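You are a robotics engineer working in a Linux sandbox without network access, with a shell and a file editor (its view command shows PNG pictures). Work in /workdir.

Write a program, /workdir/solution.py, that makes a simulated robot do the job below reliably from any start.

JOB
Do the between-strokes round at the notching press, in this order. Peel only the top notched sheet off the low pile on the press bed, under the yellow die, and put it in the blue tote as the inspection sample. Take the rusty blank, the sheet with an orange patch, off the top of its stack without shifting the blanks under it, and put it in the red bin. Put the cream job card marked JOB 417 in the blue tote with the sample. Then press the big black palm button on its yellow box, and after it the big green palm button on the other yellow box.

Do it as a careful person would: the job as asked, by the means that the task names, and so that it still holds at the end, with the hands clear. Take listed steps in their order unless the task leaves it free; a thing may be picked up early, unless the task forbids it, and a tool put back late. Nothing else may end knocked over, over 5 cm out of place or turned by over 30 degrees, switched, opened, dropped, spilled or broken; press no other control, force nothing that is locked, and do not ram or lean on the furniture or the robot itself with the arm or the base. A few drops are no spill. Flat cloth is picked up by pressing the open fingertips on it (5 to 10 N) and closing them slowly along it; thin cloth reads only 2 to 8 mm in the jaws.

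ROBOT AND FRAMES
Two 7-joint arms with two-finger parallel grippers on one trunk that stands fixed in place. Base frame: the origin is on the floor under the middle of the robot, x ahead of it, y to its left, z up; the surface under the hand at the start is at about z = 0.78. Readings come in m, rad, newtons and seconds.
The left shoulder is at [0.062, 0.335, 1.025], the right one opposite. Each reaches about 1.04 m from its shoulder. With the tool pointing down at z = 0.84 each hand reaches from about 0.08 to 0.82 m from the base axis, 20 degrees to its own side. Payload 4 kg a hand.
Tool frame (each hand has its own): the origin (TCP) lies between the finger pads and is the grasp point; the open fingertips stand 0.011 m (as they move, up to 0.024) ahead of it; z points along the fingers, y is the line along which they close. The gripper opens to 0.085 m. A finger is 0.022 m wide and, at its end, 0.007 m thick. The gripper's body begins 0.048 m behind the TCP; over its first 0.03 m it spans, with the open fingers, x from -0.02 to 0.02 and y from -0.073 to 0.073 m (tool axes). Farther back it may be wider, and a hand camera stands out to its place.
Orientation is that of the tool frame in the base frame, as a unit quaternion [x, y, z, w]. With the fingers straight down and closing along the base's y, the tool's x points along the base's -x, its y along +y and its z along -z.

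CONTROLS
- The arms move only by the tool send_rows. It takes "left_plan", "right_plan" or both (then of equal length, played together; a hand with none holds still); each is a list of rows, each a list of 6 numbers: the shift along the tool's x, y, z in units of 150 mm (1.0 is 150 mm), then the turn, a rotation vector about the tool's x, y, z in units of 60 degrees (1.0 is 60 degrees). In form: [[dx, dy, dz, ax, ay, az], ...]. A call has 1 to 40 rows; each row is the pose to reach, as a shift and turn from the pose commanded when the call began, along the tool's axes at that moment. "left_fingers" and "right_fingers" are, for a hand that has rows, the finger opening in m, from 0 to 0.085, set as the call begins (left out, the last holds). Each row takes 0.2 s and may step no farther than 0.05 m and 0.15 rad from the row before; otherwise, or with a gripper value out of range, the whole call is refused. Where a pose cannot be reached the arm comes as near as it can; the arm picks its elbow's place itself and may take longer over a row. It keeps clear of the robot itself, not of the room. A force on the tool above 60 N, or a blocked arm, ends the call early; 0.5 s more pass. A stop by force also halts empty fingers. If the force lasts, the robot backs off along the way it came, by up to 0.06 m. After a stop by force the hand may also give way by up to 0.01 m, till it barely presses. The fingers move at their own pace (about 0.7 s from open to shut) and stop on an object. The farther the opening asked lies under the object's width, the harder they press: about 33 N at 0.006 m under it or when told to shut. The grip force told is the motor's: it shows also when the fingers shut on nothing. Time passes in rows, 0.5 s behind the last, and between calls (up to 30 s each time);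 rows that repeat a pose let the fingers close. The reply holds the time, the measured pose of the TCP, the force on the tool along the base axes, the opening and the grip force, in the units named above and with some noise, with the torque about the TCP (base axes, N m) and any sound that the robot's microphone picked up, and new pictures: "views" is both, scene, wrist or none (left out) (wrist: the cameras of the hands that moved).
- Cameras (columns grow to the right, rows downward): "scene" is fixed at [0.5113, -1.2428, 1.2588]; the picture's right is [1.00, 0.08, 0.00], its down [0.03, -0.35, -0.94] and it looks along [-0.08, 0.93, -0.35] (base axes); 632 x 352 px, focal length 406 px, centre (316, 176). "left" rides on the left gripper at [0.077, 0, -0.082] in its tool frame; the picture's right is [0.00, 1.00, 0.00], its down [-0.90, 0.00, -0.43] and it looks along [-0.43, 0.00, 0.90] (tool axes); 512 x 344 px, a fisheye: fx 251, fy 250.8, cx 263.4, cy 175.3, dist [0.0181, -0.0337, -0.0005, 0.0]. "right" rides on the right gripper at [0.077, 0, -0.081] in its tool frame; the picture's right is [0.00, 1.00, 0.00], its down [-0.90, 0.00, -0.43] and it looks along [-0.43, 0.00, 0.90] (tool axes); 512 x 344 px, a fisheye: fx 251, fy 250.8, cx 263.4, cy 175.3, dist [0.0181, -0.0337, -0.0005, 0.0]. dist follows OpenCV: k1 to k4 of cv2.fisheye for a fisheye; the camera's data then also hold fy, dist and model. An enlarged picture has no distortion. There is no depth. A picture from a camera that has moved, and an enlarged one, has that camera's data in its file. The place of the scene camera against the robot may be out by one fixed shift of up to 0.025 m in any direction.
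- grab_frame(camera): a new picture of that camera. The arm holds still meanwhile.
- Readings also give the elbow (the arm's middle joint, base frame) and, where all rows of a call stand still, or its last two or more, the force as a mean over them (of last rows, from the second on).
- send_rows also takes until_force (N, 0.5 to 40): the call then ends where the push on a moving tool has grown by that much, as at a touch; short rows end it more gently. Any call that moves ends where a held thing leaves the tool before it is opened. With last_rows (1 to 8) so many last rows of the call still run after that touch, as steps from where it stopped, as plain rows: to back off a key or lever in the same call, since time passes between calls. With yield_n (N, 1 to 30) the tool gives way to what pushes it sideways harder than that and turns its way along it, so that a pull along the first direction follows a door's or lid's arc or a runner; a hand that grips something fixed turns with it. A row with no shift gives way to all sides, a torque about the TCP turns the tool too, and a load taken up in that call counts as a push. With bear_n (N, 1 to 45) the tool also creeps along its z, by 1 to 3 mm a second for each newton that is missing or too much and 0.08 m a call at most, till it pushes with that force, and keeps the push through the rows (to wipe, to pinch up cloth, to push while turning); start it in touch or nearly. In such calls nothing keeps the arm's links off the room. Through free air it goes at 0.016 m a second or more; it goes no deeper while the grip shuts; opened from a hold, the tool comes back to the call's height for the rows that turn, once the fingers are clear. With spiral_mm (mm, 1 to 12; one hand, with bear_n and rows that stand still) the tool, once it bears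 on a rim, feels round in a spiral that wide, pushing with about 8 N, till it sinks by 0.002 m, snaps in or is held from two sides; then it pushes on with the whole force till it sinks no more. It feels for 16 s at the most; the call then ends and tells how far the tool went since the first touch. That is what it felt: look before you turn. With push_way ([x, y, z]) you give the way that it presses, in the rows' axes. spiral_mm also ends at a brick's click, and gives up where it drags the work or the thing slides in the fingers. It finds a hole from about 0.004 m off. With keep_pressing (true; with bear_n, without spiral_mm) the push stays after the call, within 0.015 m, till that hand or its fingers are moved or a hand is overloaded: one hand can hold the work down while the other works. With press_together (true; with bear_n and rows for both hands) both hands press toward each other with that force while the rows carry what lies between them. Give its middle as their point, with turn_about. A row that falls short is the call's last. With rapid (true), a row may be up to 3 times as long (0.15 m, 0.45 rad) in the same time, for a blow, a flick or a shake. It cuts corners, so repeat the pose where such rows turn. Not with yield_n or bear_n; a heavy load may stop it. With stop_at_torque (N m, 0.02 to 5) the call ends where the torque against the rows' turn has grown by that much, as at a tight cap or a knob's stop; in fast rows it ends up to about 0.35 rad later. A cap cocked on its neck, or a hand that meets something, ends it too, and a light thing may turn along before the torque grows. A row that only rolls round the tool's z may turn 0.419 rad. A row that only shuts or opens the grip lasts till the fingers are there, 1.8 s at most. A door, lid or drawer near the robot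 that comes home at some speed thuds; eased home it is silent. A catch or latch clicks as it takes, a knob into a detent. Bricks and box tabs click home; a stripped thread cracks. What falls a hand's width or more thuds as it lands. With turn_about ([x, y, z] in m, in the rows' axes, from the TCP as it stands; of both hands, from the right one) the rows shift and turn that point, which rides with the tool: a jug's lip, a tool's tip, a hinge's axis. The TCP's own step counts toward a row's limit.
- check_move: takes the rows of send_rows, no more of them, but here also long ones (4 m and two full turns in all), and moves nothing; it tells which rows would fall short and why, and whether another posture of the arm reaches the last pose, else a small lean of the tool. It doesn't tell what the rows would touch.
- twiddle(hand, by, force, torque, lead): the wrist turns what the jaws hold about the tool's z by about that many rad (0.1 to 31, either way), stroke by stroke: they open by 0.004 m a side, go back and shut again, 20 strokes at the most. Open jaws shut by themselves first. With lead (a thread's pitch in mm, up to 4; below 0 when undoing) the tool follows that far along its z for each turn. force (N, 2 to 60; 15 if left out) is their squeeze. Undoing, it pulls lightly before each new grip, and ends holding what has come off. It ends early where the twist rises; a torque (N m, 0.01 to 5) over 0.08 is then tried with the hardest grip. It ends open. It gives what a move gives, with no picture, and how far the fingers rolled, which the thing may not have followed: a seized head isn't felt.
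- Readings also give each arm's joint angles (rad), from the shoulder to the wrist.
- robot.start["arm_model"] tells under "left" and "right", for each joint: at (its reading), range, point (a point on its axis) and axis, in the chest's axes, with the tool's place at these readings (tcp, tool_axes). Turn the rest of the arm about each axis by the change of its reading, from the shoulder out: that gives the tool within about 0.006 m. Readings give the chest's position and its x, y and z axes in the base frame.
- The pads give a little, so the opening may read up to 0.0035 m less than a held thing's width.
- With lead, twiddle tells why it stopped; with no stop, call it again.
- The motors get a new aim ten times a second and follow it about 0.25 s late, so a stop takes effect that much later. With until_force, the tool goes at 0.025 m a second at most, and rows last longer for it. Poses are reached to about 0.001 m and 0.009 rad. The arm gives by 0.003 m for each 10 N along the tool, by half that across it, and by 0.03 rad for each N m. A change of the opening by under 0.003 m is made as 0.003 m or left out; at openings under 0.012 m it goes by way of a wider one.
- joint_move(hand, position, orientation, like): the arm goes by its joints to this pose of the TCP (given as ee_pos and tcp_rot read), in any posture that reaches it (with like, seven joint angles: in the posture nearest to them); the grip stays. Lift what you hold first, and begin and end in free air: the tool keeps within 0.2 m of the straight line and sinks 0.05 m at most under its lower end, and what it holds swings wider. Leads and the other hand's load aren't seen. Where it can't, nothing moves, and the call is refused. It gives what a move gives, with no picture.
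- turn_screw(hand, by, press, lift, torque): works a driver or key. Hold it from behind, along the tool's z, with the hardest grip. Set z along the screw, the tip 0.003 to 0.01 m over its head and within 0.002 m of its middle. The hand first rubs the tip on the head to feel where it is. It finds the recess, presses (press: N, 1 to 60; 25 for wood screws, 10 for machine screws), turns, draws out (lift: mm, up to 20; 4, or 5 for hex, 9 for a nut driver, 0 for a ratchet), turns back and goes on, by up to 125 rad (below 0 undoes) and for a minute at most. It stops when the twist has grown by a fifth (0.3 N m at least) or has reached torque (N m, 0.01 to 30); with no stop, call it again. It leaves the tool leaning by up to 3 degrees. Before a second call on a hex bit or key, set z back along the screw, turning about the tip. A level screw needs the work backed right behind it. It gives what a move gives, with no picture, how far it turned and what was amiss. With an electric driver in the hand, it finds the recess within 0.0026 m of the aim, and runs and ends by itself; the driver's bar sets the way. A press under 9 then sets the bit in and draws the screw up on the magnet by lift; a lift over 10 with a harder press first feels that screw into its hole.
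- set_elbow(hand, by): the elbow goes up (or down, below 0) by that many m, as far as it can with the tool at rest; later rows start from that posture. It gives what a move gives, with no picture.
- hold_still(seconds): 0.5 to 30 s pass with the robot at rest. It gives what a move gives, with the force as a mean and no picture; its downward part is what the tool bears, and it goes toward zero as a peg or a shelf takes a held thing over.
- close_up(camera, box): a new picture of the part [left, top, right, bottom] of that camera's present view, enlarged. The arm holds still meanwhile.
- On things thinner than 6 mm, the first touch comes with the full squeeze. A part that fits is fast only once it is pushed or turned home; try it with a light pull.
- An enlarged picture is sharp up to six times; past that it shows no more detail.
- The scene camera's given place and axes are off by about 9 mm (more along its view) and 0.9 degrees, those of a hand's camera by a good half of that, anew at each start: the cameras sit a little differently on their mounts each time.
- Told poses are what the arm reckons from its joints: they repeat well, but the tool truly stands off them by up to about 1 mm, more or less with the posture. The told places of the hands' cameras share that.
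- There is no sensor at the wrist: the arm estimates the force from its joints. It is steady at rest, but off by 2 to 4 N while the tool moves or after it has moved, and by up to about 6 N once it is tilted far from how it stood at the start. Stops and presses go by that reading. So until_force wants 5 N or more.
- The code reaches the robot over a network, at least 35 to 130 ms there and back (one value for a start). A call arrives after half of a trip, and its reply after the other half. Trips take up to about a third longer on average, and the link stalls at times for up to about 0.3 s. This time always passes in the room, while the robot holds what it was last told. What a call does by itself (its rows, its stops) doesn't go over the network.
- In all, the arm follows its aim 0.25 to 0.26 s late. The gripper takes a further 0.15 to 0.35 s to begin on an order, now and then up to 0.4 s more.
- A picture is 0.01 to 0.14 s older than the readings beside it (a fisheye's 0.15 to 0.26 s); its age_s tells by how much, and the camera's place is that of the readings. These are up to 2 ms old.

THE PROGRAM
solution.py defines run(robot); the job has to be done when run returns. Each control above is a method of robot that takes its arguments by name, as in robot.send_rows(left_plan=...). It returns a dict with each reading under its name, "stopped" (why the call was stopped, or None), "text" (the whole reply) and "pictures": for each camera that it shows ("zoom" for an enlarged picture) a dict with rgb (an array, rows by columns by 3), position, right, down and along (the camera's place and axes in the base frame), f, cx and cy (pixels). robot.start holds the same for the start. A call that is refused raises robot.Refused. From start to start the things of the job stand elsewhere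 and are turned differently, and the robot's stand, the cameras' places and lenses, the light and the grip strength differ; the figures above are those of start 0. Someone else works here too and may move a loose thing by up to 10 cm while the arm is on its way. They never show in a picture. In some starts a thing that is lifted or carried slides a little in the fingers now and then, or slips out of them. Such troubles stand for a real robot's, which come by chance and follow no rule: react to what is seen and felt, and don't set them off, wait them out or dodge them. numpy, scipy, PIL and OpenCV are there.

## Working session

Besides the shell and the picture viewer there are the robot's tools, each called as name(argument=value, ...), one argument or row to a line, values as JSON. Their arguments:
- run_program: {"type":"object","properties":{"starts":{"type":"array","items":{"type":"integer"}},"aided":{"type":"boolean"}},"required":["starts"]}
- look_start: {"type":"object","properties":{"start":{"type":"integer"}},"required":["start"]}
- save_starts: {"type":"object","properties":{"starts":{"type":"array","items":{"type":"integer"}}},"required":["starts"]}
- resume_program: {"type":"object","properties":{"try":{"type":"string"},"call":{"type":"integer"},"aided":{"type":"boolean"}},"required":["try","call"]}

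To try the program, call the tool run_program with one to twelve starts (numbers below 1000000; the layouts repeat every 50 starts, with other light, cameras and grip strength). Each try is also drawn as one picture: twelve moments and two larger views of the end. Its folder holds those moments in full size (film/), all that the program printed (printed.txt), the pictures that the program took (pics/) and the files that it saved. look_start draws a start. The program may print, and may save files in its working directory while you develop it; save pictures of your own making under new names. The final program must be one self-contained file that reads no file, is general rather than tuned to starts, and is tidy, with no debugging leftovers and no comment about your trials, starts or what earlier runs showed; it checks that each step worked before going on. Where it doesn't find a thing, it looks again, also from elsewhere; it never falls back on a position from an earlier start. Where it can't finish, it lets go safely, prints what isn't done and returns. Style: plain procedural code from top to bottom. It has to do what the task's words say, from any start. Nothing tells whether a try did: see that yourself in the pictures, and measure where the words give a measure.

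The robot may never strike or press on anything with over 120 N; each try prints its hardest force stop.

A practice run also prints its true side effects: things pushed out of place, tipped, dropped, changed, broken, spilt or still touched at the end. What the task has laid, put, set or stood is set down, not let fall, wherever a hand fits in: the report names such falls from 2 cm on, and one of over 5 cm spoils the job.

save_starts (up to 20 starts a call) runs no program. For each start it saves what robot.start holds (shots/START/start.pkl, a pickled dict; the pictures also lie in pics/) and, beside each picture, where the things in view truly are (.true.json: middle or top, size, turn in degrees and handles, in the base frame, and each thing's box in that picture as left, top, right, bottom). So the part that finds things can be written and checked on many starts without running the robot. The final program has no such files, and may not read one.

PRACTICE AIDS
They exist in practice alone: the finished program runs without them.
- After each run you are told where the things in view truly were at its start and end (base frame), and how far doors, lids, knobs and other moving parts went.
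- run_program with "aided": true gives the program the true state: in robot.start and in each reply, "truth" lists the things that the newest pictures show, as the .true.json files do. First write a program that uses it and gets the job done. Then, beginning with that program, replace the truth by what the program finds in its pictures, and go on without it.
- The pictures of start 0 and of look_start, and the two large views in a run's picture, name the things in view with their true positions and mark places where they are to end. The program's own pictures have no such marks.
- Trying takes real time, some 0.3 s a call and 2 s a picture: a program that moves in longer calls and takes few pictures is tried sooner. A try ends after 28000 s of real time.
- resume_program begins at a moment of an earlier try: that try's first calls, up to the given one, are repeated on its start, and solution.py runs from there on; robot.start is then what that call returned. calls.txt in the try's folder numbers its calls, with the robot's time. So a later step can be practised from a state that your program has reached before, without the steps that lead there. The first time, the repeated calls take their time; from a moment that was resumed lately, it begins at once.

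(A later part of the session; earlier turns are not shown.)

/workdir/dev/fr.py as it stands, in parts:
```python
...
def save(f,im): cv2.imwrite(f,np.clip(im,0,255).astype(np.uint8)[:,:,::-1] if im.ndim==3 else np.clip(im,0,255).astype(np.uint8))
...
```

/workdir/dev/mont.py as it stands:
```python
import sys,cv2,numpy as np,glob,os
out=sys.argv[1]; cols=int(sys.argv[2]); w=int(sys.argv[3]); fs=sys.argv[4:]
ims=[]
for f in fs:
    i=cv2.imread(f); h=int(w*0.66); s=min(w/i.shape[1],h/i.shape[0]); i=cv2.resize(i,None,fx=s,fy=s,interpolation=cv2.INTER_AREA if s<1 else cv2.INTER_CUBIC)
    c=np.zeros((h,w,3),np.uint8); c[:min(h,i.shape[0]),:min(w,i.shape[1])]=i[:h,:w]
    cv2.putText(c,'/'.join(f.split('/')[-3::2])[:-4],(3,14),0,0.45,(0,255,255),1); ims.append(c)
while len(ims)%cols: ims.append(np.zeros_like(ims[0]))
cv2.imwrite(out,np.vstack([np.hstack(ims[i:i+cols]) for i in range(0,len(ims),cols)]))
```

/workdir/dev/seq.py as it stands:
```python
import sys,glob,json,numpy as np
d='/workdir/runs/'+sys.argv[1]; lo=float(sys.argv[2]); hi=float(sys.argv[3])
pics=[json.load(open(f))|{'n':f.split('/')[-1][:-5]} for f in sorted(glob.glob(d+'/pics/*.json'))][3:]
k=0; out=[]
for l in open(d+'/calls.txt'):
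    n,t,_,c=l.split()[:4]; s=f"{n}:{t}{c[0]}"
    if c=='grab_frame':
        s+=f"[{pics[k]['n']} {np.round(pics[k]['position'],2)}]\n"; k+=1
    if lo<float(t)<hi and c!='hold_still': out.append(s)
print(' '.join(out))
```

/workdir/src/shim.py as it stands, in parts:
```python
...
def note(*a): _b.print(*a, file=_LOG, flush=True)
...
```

View /workdir/runs/097_start1109/film.png

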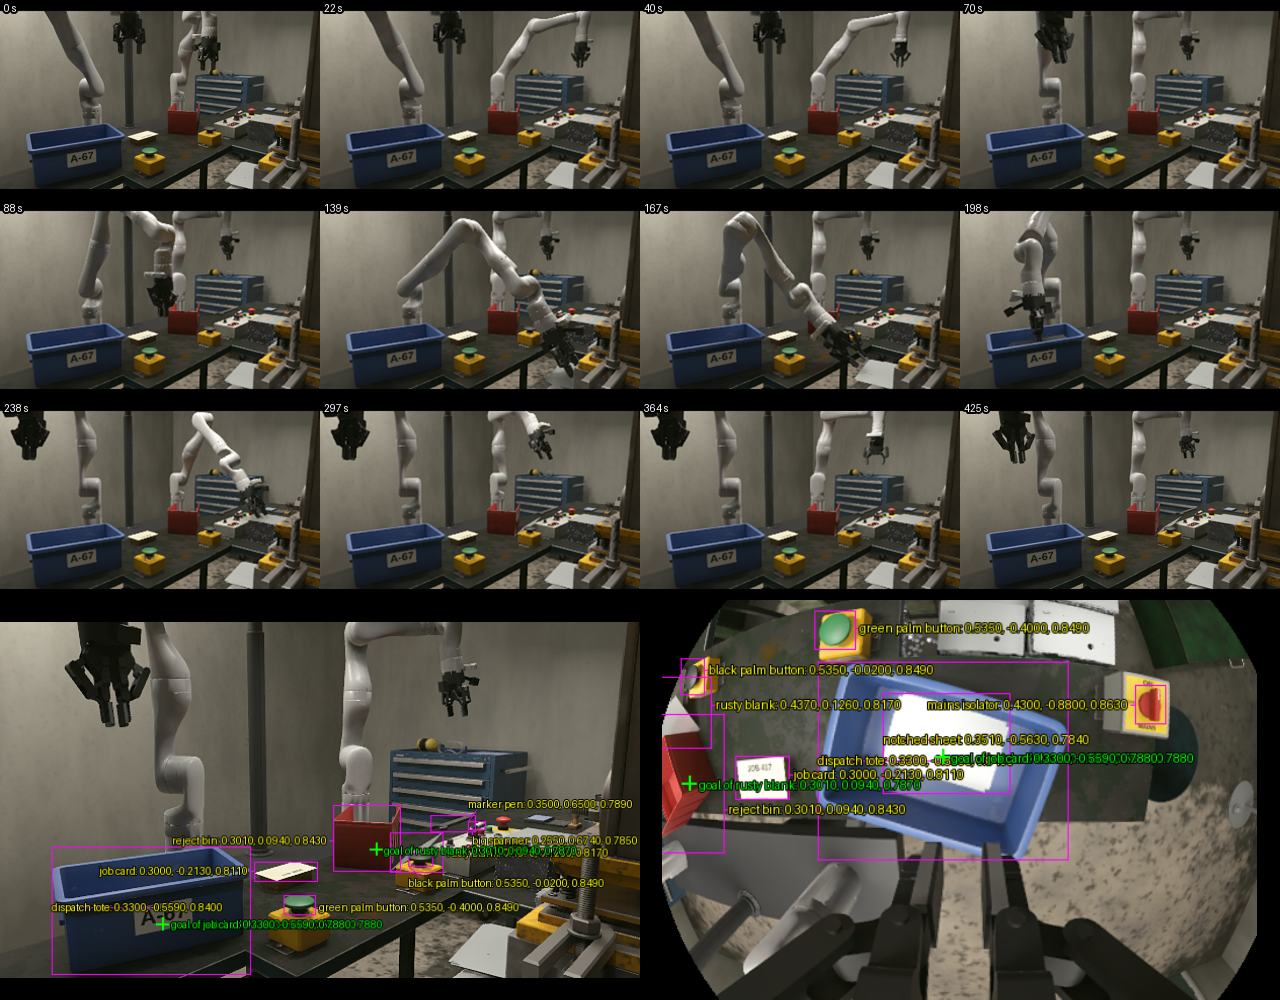

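```bash
cd /workdir; python3 dev/seq.py 097_start1109 200 2000 | cut -c1-200; echo; python3 dev/seq.py 097_start1104 120 2000 | cut -c1-200; ls runs/097_start1104/film
```

```text
89:202.5s 90:204.1s 92:205.3g[114_right [ 0.32 -0.63  1.25]]
 93:212.2j 94:215.3j 96:216.5g[119_left [0.59 0.24 1.23]]
 97:218.3s 99:219.5g[122_left [0.58 0.24 1.1 ]]
 100:222.0s 101:224.7s 102:225.9s 103:229.1s 104:230.3s 105:231.9s 107:233.0g[131_left [0.58 0.24 1.1 ]]
 108:235.4s 109:238.1s 110:239.3s 111:240.7s 112:241.7s 113:243.2s 115:244.4g[140_left [0.58 0.24 1.1 ]]
 116:250.3s 117:252.1s 118:254.3s 119:255.5s 120:257.3s 121:261.3s 122:262.5s 123:266.2j 124:270.3j 125:273.4j 126:276.5j 127:278.3s 129:279.5g[156_left [0.58 0.23 1.1 ]]
 131:281.0g[159_left [0.58 0.23 1.1 ]]
 132:287.4s 133:289.5j 135:290.6g[163_left [0.61 0.23 1.26]]
 136:296.7j 138:297.8g[167_left [0.5  0.22 1.28]]
 139:305.4j 141:306.5g[170_left [0.49 0.52 1.27]]
 142:315.4j 144:316.6g[174_left [0.38 0.05 1.26]]
 145:323.9j 147:325.1g[177_left [0.38 0.32 1.26]]
 148:332.9j 150:334.1g[181_left [0.38 0.6  1.26]]
 151:346.9j 153:348.1g[184_left [0.42 0.36 1.23]]
 154:364.0j 156:365.1g[188_left [0.43 0.36 1.23]]
 157:373.4j 159:374.5g[191_left [0.37 0.4  1.31]]
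 160:381.7j 161:384.9j 163:386.1g[196_right [ 0.5  -0.22  1.28]]
 164:394.8j 166:395.9g[199_right [ 0.49 -0.52  1.27]]
 167:406.0j 169:407.2g[203_right [ 0.38 -0.05  1.26]]
 170:415.0j 172:416.1g[206_right [ 0.38 -0.32  1.26]]
 173:424.2j 175:425.4g[209_right [ 0.38 -0.6   1.26]]


49:131.1j 51:132.3g[065_right [ 0.59 -0.21  1.23]]
 52:135.0s 54:136.3g[068_right [ 0.7  -0.22  1.01]]
 55:139.4s 56:142.2s 57:143.5s 58:147.1s 59:148.3s 60:149.9s 62:151.2g[078_right [ 0.7  -0.23  1.01]]
 63:153.6s 64:156.1s 65:157.3s 66:159.5s 67:160.6s 68:162.2s 70:163.5g[087_right [ 0.7  -0.23  1.01]]
 71:165.9s 72:168.5s 73:169.7s 74:171.2s 75:172.2s 76:173.8s 78:175.1g[097_right [ 0.7  -0.23  1.01]]
 79:181.1s 80:183.0s 81:185.2s 82:186.4s 83:188.2s 84:192.3s 85:193.8s 86:195.8j 87:198.2j 88:200.7j 89:204.2j 91:205.5g[112_right [ 0.46 -0.68  1.25]]
 92:208.3s 93:213.0s 94:214.8s 95:217.8s 96:219.7s 98:220.9g[121_right [ 0.46 -0.68  1.25]]
 99:227.0j 100:230.1j 102:231.3g[125_left [0.59 0.24 1.23]]
 103:233.3s 105:234.5g[129_left [0.58 0.23 1.1 ]]
 106:237.1s 107:239.4s 108:240.7s 109:243.9s 110:244.9s 111:246.5s 113:247.8g[138_left [0.59 0.23 1.1 ]]
 114:250.2s 115:252.4s 116:253.6s 117:255.7s 118:256.7s 119:258.3s 121:259.6g[147_left [0.58 0.23 1.1 ]]
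 122:262.0s 123:264.3s 124:265.5s 125:266.9s 126:268.0s 127:269.6s 129:271.0g[155_left [0.58 0.23 1.1 ]]
 130:276.9s 131:278.8s 132:280.7s 133:282.0s 134:283.6s 135:287.6s 136:288.9s 137:289.9s 138:294.0j 139:298.1j 140:302.3j 142:303.6g[170_left [ 0.36 -0.07  1.25]]
 143:306.1s 144:307.2s 145:312.4s 146:314.2s 147:317.3s 148:318.9s 150:320.2g[179_left [ 0.36 -0.07  1.25]]
 151:333.1j 152:338.8j 154:340.1g[184_right [ 0.29 -0.25  1.21]]
 155:342.6s 157:343.8g[187_right [ 0.3  -0.29  1.03]]
 158:346.2s 159:348.5s 160:349.7s 161:351.7s 162:352.8s 163:354.4s 165:355.7g[196_right [ 0.3  -0.29  1.03]]
 166:362.7s 167:364.3s 168:366.2s 169:367.5s 170:369.3s 171:370.8s 172:372.5s 173:375.1s 174:382.2j 175:384.3s 177:385.5g[209_right [ 0.3  -0.29  1.02]]
 179:387.6g[211_right [ 0.3  -0.29  1.02]]
 180:394.0s 181:402.0j 183:403.3g[216_right [ 0.34 -0.22  1.26]]
 184:436.5j 185:437.6s 186:440.6s 187:445.3s 188:446.5s 189:452.3s 190:453.9s 191:455.0s 192:458.0s 193:460.6j 195:461.8g[230_right [ 0.44 -0.33  1.26]]
 196:476.2j 197:477.2s 198:480.2s 199:481.2s 200:485.9s 201:487.1s 202:492.9s 203:498.7s 204:501.2s 205:502.2s 206:505.2s 207:509.1j 209:510.3g[245_right [ 0.6  -0.17  1.26]]
 210:522.0j 211:524.6s 213:525.8g[250_right [ 0.61 -0.22  0.99]]
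 214:528.8s 215:533.6s 216:534.8s 217:536.6s 218:537.7s 219:539.3s 221:540.6g[258_right [ 0.61 -0.22  0.99]]
 222:547.6s 223:549.2s 224:551.4s 225:552.6s 226:554.3s 227:555.5s 228:557.9s 229:562.2s 230:563.6s 231:564.9s 232:566.7s 233:569.7s 234:575.0j 236:576.2g[274_right [ 0.45 -0.67  1.27]]
 237:579.2s 238:583.6s 239:585.4s 240:588.5s 241:590.1s 243:591.4g[282_right [ 0.45 -0.67  1.27]]
 244:597.0j 245:598.6s 247:599.9g[286_right [ 0.59 -0.02  1.08]]
 248:602.6s 249:603.6s 250:604.6s 251:605.7s 252:606.7s 253:607.8s 254:609.3s 255:612.1s 256:615.3j 257:616.9s 259:618.2g[299_right [ 0.59 -0.4   1.08]]
 260:620.9s 261:622.0s 262:623.0s 263:624.0s 264:625.0s 265:626.1s 266:627.5s 267:630.3s
00_0s.png
01_28s.png
02_55s.png
03_84s.png
04_139s.png
05_175s.png
06_208s.png
07_258s.png
08_333s.png
09_437s.png
10_522s.png
11_630s.png
```

```bash
cd /workdir; python3 - <<'E'
from PIL import Image, ImageDraw
S=[1103,1104,1105,1106,1107,1108,1110,1111,1112]
W=640;H=200
out=Image.new('RGB',(W*2,H*5))
for i,s in enumerate(S):
    im=Image.open(f'runs/097_start{s}/film.png').convert('RGB').crop((0,600,1280,1000)).resize((W,H))
    ImageDraw.Draw(im).text((4,4),str(s),fill=(255,255,255))
    out.paste(im,((i%2)*W,(i//2)*H))
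out.save('/tmp/ends.png')
E
python3 dev/mont.py /tmp/m2.png 3 426 runs/097_start1104/pics/196_right.png runs/097_start1104/pics/209_right.png runs/097_start1104/pics/216_right.png runs/097_start1104/pics/258_right.png runs/097_start1104/pics/282_right.png runs/097_start1109/pics/163_left.png
```

```text
(no output)
```

View /tmp/m2.png

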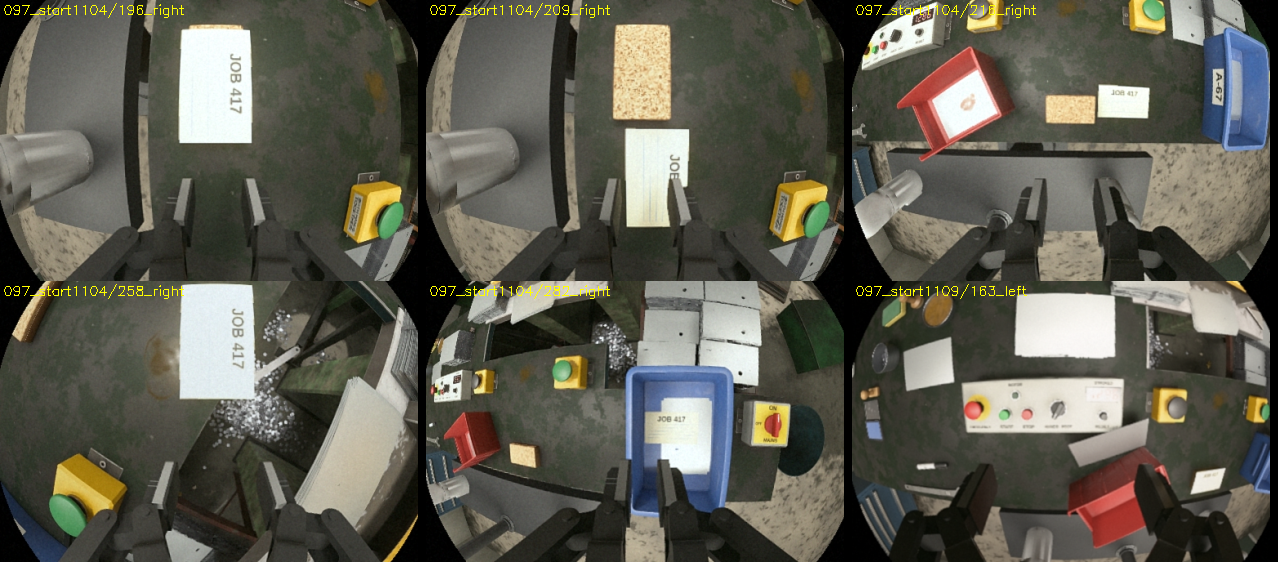

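View /tmp/ends.png

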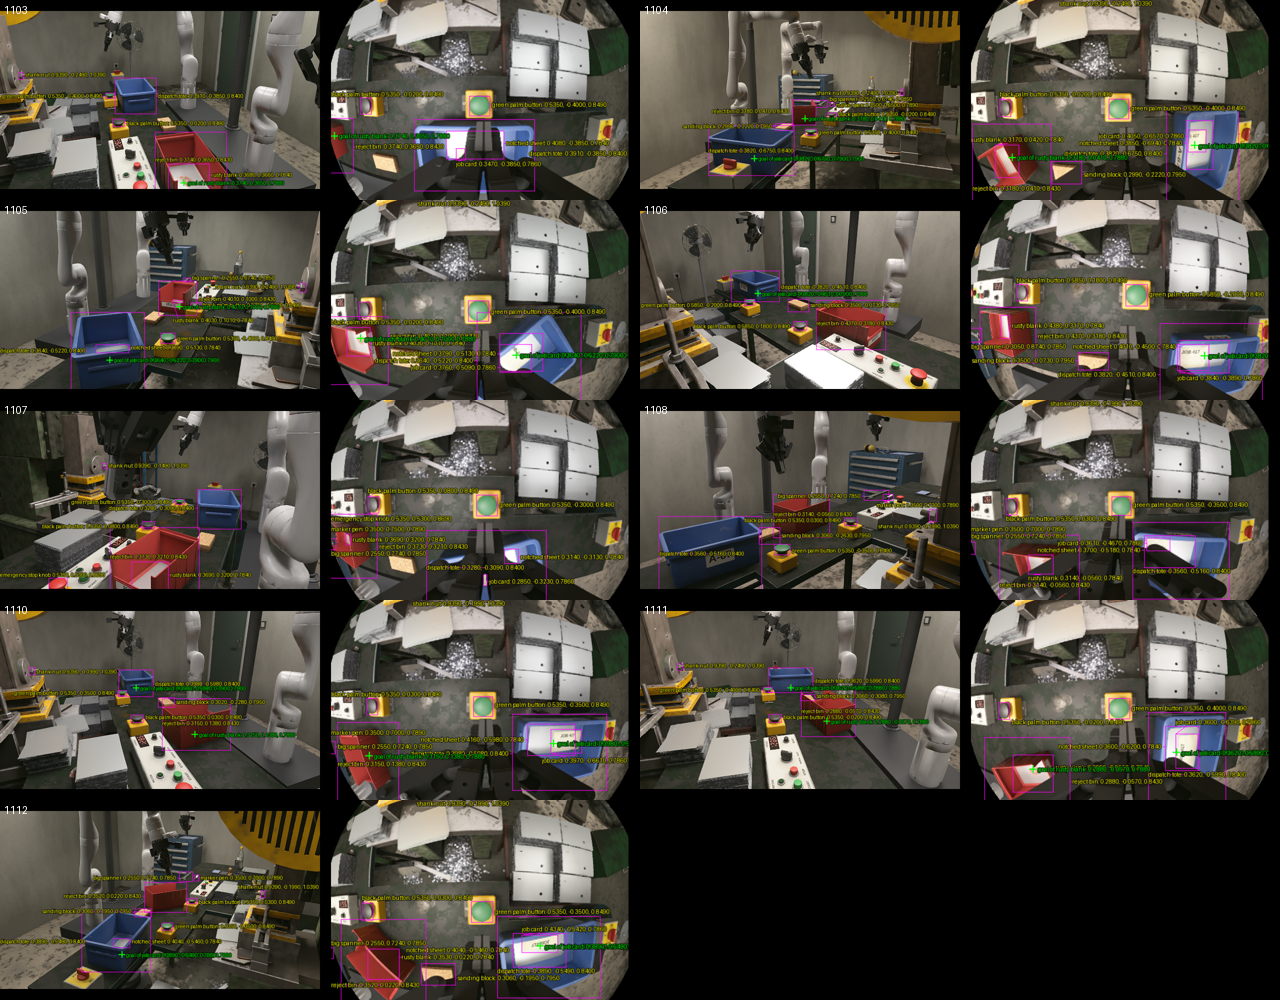

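```bash
cd /workdir; cmp solution.py runs/097_start1112/solution.py && cmp solution.py backup/final_096.py && echo same; awk 'length>120' solution.py | wc -l; grep -c "_sys\|note(\|truth\|open(" solution.py; wc -l solution.py; for s in 1106 1110; do echo == $s; python3 dev/seq.py 097_start$s 120 2000 | cut -c1-150; done
```

```text
same
0
0
1450 solution.py
== 1106
50:133.2j 52:134.4g[066_right [ 0.59 -0.02  1.23]]
 53:137.2s 55:138.4g[069_right [ 0.75 -0.01  1.01]]
 56:141.4s 57:143.5s 58:144.7s 59:148.2s 60:149.2s 61:150.8s 62:151.8s 64:153.1g[080_right [ 0.76 -0.03  1.01]]
 65:155.5s 66:158.1s 67:159.3s 68:160.8s 69:161.9s 70:163.5s 72:164.7g[089_right [ 0.75 -0.03  1.01]]
 73:170.8s 74:172.6s 75:174.8s 76:176.0s 77:177.6s 78:182.3s 79:184.6s 80:185.7s 81:188.3j 82:190.6j 83:192.6j 84:195.7j 86:196.8g[106_right [ 0.39 -0
 87:199.4s 88:204.4s 89:206.4s 90:209.4s 91:211.0s 93:212.2g[114_right [ 0.39 -0.37  1.25]]
 94:222.4j 95:226.4j 97:227.6g[119_left [0.59 0.43 1.23]]
 98:229.5s 100:230.7g[122_left [0.63 0.43 1.1 ]]
 101:233.3s 102:236.0s 103:237.2s 104:240.4s 105:241.4s 106:243.0s 108:244.2g[131_left [0.64 0.44 1.1 ]]
 109:250.2s 110:251.9s 111:253.8s 112:255.0s 113:256.8s 114:260.8s 115:262.1s 116:266.9j 117:270.9j 118:272.8j 120:274.0g[145_left [0.43 0.36 1.25]]
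 121:276.8s 122:281.6s 123:283.2s 124:286.2s 125:287.8s 127:289.0g[153_left [0.43 0.36 1.25]]
 128:306.9j 129:311.0j 131:312.2g[158_right [ 0.33 -0.11  1.22]]
 132:314.8s 134:316.0g[161_right [ 0.35 -0.13  1.03]]
 135:318.3s 136:320.5s 137:321.7s 138:323.7s 139:324.7s 140:326.3s 142:327.5g[170_right [ 0.35 -0.13  1.02]]
 143:334.3s 144:335.9s 145:337.9s 146:339.0s 147:340.6s 148:342.1s 149:344.6s 150:349.0s 151:350.4s 152:351.6s 153:353.4s 154:356.0s 155:361.2j 157:36
 158:365.6s 159:370.3s 160:372.1s 161:375.1s 162:376.9s 164:378.1g[194_right [ 0.46 -0.41  1.25]]
 165:380.2j 166:383.3j 167:384.9s 169:386.1g[200_left [0.64 0.18 1.08]]
 170:388.8s 171:389.8s 172:390.8s 173:391.8s 174:392.8s 175:393.8s 176:395.2s 177:398.0s 178:401.4j 179:404.8j 180:406.4s 182:407.6g[214_right [ 0.64 
 183:410.4s 184:411.4s 185:412.4s 186:413.4s 187:414.4s 188:415.4s 189:416.8s 190:419.6s
== 1110
49:129.8j 51:131.0g[065_right [ 0.59 -0.17  1.23]]
 52:133.6s 54:134.7g[068_right [ 0.7  -0.16  1.01]]
 55:137.7s 56:140.1s 57:141.3s 58:144.8s 59:145.8s 60:147.4s 62:148.5g[078_right [ 0.7  -0.18  1.01]]
 63:150.9s 64:153.3s 65:154.5s 66:156.2s 67:157.2s 68:158.8s 70:159.9g[087_right [ 0.7  -0.18  1.01]]
 71:166.0s 72:167.7s 73:170.0s 74:171.2s 75:172.7s 76:176.7s 77:178.1s 78:180.8j 79:183.3j 80:185.6j 81:189.0j 83:190.2g[103_right [ 0.41 -0.68  1.25]
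 84:192.9s 85:197.6s 86:199.4s 87:202.4s 88:204.2s 90:205.3g[111_right [ 0.4  -0.68  1.25]]
 91:211.3j 92:214.8j 94:215.9g[116_left [0.59 0.28 1.23]]
 95:217.8s 97:218.9g[119_left [0.58 0.28 1.1 ]]
 98:221.5s 99:223.8s 100:224.9s 101:228.1s 102:229.2s 103:231.5s 105:232.7g[128_left [0.59 0.28 1.1 ]]
 106:235.1s 107:237.6s 108:238.8s 109:240.3s 110:241.3s 111:242.9s 113:244.0g[137_left [0.59 0.28 1.1 ]]
 114:250.0s 115:251.7s 116:253.8s 117:255.0s 118:256.7s 119:260.7s 120:261.9s 121:266.7j 122:270.8j 123:274.6j 125:275.8g[151_left [0.2  0.13 1.25]]
 126:278.1s 127:282.9s 128:284.7s 129:287.6s 130:289.2s 132:290.3g[159_left [0.2  0.13 1.25]]
 133:305.3j 134:312.6j 136:313.8g[164_right [ 0.29 -0.22  1.2 ]]
 137:316.1s 138:317.0s 140:318.2g[168_right [ 0.3  -0.17  1.02]]
 141:320.4s 142:322.5s 143:323.7s 144:325.7s 145:326.6s 146:328.2s 148:329.3g[177_right [ 0.3  -0.17  1.02]]
 149:336.1s 150:337.7s 151:339.4s 152:340.5s 153:342.3s 154:343.5s 155:345.9s 156:349.6s 157:351.0s 158:352.1s 159:353.9s 160:356.3s 161:359.6j 163:36
 164:364.0s 165:368.7s 166:370.5s 167:373.5s 168:375.3s 170:376.5g[201_right [ 0.47 -0.65  1.25]]
 171:379.3j 172:383.1j 173:385.4s 174:386.4s 176:387.5g[208_left [0.59 0.03 1.08]]
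 177:390.3s 178:391.2s 179:392.2s 180:393.2s 181:394.1s 182:395.1s 183:396.5s 184:399.2s 185:403.1j 186:405.7j 187:407.2s 189:408.4g[222_right [ 0.59 
 190:411.2s 191:412.1s 192:413.1s 193:414.1s 194:415.0s 195:416.0s 196:417.4s 197:420.2s
```

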